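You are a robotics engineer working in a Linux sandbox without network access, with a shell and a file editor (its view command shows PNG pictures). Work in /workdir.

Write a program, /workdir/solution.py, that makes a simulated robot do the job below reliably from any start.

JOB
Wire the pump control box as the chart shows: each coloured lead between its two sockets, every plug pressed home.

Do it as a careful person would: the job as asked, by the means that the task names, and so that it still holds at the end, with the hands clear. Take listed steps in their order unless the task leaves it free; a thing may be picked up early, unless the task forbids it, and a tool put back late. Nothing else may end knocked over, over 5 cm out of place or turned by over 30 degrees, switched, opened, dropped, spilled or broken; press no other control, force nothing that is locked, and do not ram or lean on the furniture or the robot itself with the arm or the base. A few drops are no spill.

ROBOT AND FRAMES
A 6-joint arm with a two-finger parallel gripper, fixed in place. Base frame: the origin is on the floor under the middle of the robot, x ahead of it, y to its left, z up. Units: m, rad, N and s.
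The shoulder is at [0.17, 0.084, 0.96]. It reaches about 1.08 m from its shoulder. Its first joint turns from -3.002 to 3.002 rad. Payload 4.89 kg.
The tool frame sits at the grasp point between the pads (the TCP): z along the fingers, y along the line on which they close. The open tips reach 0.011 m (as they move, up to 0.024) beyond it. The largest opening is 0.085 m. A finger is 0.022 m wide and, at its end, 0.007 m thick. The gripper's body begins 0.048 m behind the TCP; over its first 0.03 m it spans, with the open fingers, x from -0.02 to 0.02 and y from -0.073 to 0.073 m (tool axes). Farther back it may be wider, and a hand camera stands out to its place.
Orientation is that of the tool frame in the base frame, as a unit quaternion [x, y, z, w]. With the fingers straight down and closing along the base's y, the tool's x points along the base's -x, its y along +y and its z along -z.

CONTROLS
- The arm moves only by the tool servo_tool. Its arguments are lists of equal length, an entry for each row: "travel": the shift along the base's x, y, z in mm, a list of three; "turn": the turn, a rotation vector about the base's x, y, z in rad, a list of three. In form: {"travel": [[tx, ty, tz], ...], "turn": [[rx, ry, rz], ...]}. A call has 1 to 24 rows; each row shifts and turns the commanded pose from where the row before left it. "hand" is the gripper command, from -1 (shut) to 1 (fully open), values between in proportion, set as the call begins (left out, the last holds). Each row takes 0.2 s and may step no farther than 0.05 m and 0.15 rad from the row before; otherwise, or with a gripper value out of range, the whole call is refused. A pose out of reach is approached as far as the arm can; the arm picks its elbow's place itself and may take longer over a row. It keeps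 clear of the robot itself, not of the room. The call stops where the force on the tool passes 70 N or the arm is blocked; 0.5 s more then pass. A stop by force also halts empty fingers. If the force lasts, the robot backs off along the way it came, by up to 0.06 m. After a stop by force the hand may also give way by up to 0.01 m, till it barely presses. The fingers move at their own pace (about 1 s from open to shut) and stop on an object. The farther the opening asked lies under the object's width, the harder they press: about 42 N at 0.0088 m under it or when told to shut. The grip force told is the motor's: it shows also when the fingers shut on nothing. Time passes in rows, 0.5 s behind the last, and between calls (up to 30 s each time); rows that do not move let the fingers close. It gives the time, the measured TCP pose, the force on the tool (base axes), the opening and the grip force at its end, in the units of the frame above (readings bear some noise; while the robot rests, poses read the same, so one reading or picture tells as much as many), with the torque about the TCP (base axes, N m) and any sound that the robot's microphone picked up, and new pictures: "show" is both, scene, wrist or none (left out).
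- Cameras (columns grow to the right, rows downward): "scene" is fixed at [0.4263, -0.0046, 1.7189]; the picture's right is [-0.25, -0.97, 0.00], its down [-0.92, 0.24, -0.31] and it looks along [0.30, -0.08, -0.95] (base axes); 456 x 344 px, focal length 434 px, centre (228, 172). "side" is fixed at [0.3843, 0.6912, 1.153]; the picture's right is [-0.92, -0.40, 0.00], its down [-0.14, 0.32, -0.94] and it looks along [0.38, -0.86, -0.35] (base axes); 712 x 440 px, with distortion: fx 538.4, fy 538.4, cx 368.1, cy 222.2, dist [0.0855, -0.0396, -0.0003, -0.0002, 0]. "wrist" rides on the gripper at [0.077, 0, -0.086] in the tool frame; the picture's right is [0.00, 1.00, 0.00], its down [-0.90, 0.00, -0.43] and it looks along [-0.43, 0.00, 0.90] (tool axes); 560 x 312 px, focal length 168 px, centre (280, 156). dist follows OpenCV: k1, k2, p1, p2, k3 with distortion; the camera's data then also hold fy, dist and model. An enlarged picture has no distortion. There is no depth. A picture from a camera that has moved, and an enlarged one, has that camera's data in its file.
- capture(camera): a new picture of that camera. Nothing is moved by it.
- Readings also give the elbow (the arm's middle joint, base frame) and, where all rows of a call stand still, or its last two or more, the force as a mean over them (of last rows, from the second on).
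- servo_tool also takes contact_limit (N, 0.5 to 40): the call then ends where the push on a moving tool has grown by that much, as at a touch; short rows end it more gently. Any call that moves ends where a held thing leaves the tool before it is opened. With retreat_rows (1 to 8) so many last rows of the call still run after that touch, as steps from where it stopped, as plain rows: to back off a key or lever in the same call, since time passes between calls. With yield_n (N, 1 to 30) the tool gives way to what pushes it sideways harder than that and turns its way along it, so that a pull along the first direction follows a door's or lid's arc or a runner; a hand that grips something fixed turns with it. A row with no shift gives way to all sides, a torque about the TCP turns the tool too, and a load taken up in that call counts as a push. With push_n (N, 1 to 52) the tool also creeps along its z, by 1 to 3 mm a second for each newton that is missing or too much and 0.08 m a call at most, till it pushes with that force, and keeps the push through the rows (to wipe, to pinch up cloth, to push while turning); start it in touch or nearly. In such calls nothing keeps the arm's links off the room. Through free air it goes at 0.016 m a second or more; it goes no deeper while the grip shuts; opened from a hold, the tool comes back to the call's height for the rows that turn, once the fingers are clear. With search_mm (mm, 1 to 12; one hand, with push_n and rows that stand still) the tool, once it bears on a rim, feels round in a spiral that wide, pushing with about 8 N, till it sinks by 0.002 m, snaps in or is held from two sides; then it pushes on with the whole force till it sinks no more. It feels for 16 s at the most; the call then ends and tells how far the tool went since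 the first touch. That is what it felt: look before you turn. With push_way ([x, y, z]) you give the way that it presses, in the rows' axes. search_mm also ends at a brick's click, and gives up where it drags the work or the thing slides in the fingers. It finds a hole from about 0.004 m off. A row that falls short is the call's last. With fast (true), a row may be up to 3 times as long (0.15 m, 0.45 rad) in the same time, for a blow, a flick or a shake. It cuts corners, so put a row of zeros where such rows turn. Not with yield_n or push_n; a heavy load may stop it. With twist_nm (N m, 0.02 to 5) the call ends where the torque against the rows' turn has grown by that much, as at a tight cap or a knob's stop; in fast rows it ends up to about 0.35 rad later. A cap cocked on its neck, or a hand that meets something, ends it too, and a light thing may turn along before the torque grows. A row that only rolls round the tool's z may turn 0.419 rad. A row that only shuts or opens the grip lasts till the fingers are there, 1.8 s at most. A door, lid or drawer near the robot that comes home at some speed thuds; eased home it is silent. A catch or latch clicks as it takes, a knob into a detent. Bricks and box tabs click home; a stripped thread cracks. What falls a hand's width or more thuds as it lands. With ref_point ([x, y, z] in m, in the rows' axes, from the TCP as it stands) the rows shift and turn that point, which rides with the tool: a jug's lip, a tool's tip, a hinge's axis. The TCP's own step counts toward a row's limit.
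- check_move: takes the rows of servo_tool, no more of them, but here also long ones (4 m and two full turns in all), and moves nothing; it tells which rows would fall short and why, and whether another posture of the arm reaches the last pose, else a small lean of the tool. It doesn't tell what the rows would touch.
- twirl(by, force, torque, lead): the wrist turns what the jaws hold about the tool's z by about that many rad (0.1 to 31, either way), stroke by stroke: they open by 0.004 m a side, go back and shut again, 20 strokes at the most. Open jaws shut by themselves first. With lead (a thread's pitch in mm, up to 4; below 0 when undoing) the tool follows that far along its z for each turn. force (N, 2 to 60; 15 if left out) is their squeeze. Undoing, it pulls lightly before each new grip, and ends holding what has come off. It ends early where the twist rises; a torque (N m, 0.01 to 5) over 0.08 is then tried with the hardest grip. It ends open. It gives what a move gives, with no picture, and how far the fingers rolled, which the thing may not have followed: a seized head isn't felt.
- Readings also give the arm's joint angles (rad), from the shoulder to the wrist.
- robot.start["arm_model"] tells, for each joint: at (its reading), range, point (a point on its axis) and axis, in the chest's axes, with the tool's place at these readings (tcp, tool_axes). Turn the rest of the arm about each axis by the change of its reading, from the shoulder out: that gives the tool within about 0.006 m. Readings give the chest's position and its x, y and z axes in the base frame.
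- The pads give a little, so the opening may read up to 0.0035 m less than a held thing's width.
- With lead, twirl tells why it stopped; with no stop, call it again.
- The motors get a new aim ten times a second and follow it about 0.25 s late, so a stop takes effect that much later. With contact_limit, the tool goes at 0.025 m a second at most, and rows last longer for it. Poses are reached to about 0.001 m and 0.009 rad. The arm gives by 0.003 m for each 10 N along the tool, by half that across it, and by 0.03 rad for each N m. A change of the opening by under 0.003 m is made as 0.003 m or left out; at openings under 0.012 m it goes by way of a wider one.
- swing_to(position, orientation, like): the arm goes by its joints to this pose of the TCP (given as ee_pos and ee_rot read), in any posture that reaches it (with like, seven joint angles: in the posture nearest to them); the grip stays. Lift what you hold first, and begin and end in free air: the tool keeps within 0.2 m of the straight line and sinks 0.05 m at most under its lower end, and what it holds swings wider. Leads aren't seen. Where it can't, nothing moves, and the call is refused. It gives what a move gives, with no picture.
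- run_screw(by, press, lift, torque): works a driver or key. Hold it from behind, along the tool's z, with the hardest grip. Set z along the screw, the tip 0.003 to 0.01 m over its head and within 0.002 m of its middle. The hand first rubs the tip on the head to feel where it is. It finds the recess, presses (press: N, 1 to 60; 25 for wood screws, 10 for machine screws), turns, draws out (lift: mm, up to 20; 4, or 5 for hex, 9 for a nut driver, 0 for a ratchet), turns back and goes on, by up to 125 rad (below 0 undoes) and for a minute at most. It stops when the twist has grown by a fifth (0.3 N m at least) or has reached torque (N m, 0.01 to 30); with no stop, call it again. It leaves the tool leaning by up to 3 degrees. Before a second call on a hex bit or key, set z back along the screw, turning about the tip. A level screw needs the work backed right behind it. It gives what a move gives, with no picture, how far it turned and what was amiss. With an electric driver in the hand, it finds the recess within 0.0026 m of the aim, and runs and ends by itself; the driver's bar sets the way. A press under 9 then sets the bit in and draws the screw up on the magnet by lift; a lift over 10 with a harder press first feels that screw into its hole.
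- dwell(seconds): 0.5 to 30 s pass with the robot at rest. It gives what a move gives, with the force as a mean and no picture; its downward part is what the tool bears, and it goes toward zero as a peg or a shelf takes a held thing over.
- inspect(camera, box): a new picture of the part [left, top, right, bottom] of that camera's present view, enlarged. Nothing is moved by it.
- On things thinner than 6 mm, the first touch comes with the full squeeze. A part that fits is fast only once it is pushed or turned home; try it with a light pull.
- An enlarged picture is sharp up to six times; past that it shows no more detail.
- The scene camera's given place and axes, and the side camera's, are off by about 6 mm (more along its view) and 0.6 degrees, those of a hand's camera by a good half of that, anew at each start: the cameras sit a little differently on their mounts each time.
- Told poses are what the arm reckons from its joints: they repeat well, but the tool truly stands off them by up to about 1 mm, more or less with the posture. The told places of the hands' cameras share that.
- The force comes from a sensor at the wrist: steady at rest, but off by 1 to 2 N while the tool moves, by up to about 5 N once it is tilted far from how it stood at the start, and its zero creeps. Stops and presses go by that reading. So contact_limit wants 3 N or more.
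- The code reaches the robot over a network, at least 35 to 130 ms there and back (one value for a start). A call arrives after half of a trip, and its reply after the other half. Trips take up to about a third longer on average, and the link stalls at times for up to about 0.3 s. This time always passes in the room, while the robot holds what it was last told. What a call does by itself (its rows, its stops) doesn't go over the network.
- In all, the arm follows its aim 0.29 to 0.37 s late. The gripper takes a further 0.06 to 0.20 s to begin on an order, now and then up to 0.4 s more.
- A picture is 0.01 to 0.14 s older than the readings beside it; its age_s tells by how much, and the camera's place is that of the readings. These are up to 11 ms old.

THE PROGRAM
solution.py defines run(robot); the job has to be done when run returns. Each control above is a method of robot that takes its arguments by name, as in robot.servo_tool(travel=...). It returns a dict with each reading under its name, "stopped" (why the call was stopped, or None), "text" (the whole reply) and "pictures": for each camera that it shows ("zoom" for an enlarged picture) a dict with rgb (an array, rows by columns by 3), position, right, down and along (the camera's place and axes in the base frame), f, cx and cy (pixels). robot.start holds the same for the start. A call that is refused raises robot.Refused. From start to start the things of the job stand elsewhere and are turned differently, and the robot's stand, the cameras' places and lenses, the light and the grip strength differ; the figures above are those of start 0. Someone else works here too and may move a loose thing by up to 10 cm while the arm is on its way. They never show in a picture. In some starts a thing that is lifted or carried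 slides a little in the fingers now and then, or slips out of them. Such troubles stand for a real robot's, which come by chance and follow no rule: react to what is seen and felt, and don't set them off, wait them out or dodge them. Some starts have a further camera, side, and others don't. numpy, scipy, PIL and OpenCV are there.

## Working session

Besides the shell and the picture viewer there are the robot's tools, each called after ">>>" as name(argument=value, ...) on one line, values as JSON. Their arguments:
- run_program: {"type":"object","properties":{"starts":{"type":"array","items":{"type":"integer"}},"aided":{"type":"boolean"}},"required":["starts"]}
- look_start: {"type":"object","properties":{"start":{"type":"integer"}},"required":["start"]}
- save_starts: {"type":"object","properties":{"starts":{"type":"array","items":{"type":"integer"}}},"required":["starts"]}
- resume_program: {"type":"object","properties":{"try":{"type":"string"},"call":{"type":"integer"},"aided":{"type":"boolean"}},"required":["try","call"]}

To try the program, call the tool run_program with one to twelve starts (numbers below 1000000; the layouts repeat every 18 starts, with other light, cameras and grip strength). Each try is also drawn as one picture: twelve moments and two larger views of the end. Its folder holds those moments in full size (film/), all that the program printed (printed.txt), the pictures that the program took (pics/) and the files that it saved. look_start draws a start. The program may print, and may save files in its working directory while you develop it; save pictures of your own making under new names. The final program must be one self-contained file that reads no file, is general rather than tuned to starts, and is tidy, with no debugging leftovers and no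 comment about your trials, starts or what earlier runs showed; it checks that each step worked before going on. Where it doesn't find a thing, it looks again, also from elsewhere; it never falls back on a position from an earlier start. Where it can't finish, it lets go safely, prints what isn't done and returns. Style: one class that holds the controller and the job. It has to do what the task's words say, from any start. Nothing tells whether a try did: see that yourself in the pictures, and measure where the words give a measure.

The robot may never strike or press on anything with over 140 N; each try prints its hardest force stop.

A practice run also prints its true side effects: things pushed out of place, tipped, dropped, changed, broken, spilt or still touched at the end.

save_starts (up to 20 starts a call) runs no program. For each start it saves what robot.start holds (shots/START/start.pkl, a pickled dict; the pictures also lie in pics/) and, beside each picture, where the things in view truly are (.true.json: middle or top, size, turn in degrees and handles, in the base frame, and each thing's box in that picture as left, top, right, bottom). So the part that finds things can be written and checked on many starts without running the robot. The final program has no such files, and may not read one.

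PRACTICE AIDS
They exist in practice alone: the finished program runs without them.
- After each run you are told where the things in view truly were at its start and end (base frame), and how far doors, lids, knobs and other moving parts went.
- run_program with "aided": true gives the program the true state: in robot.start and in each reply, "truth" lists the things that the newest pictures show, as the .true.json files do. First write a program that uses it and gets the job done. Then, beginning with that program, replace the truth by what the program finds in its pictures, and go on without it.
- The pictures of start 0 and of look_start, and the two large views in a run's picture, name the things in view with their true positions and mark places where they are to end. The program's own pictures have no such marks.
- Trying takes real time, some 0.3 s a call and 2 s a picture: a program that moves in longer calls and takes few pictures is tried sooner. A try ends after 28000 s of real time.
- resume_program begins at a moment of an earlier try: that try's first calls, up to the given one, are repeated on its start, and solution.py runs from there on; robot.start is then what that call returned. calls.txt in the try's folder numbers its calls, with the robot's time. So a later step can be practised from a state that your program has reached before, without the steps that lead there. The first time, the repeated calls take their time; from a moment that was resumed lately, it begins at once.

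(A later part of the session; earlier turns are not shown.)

View /workdir/dev/m2.png

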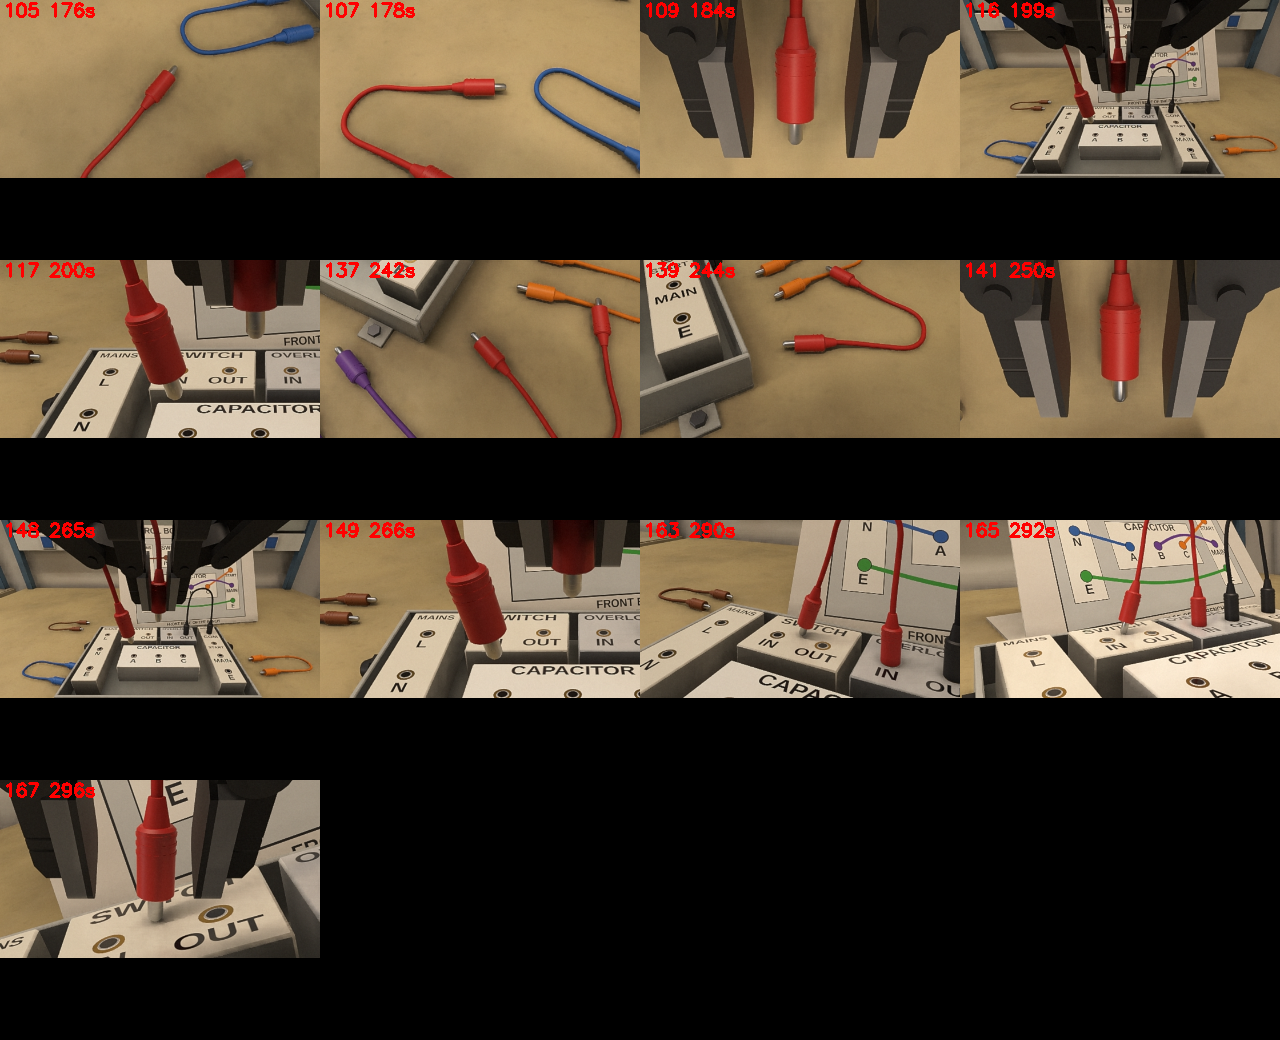

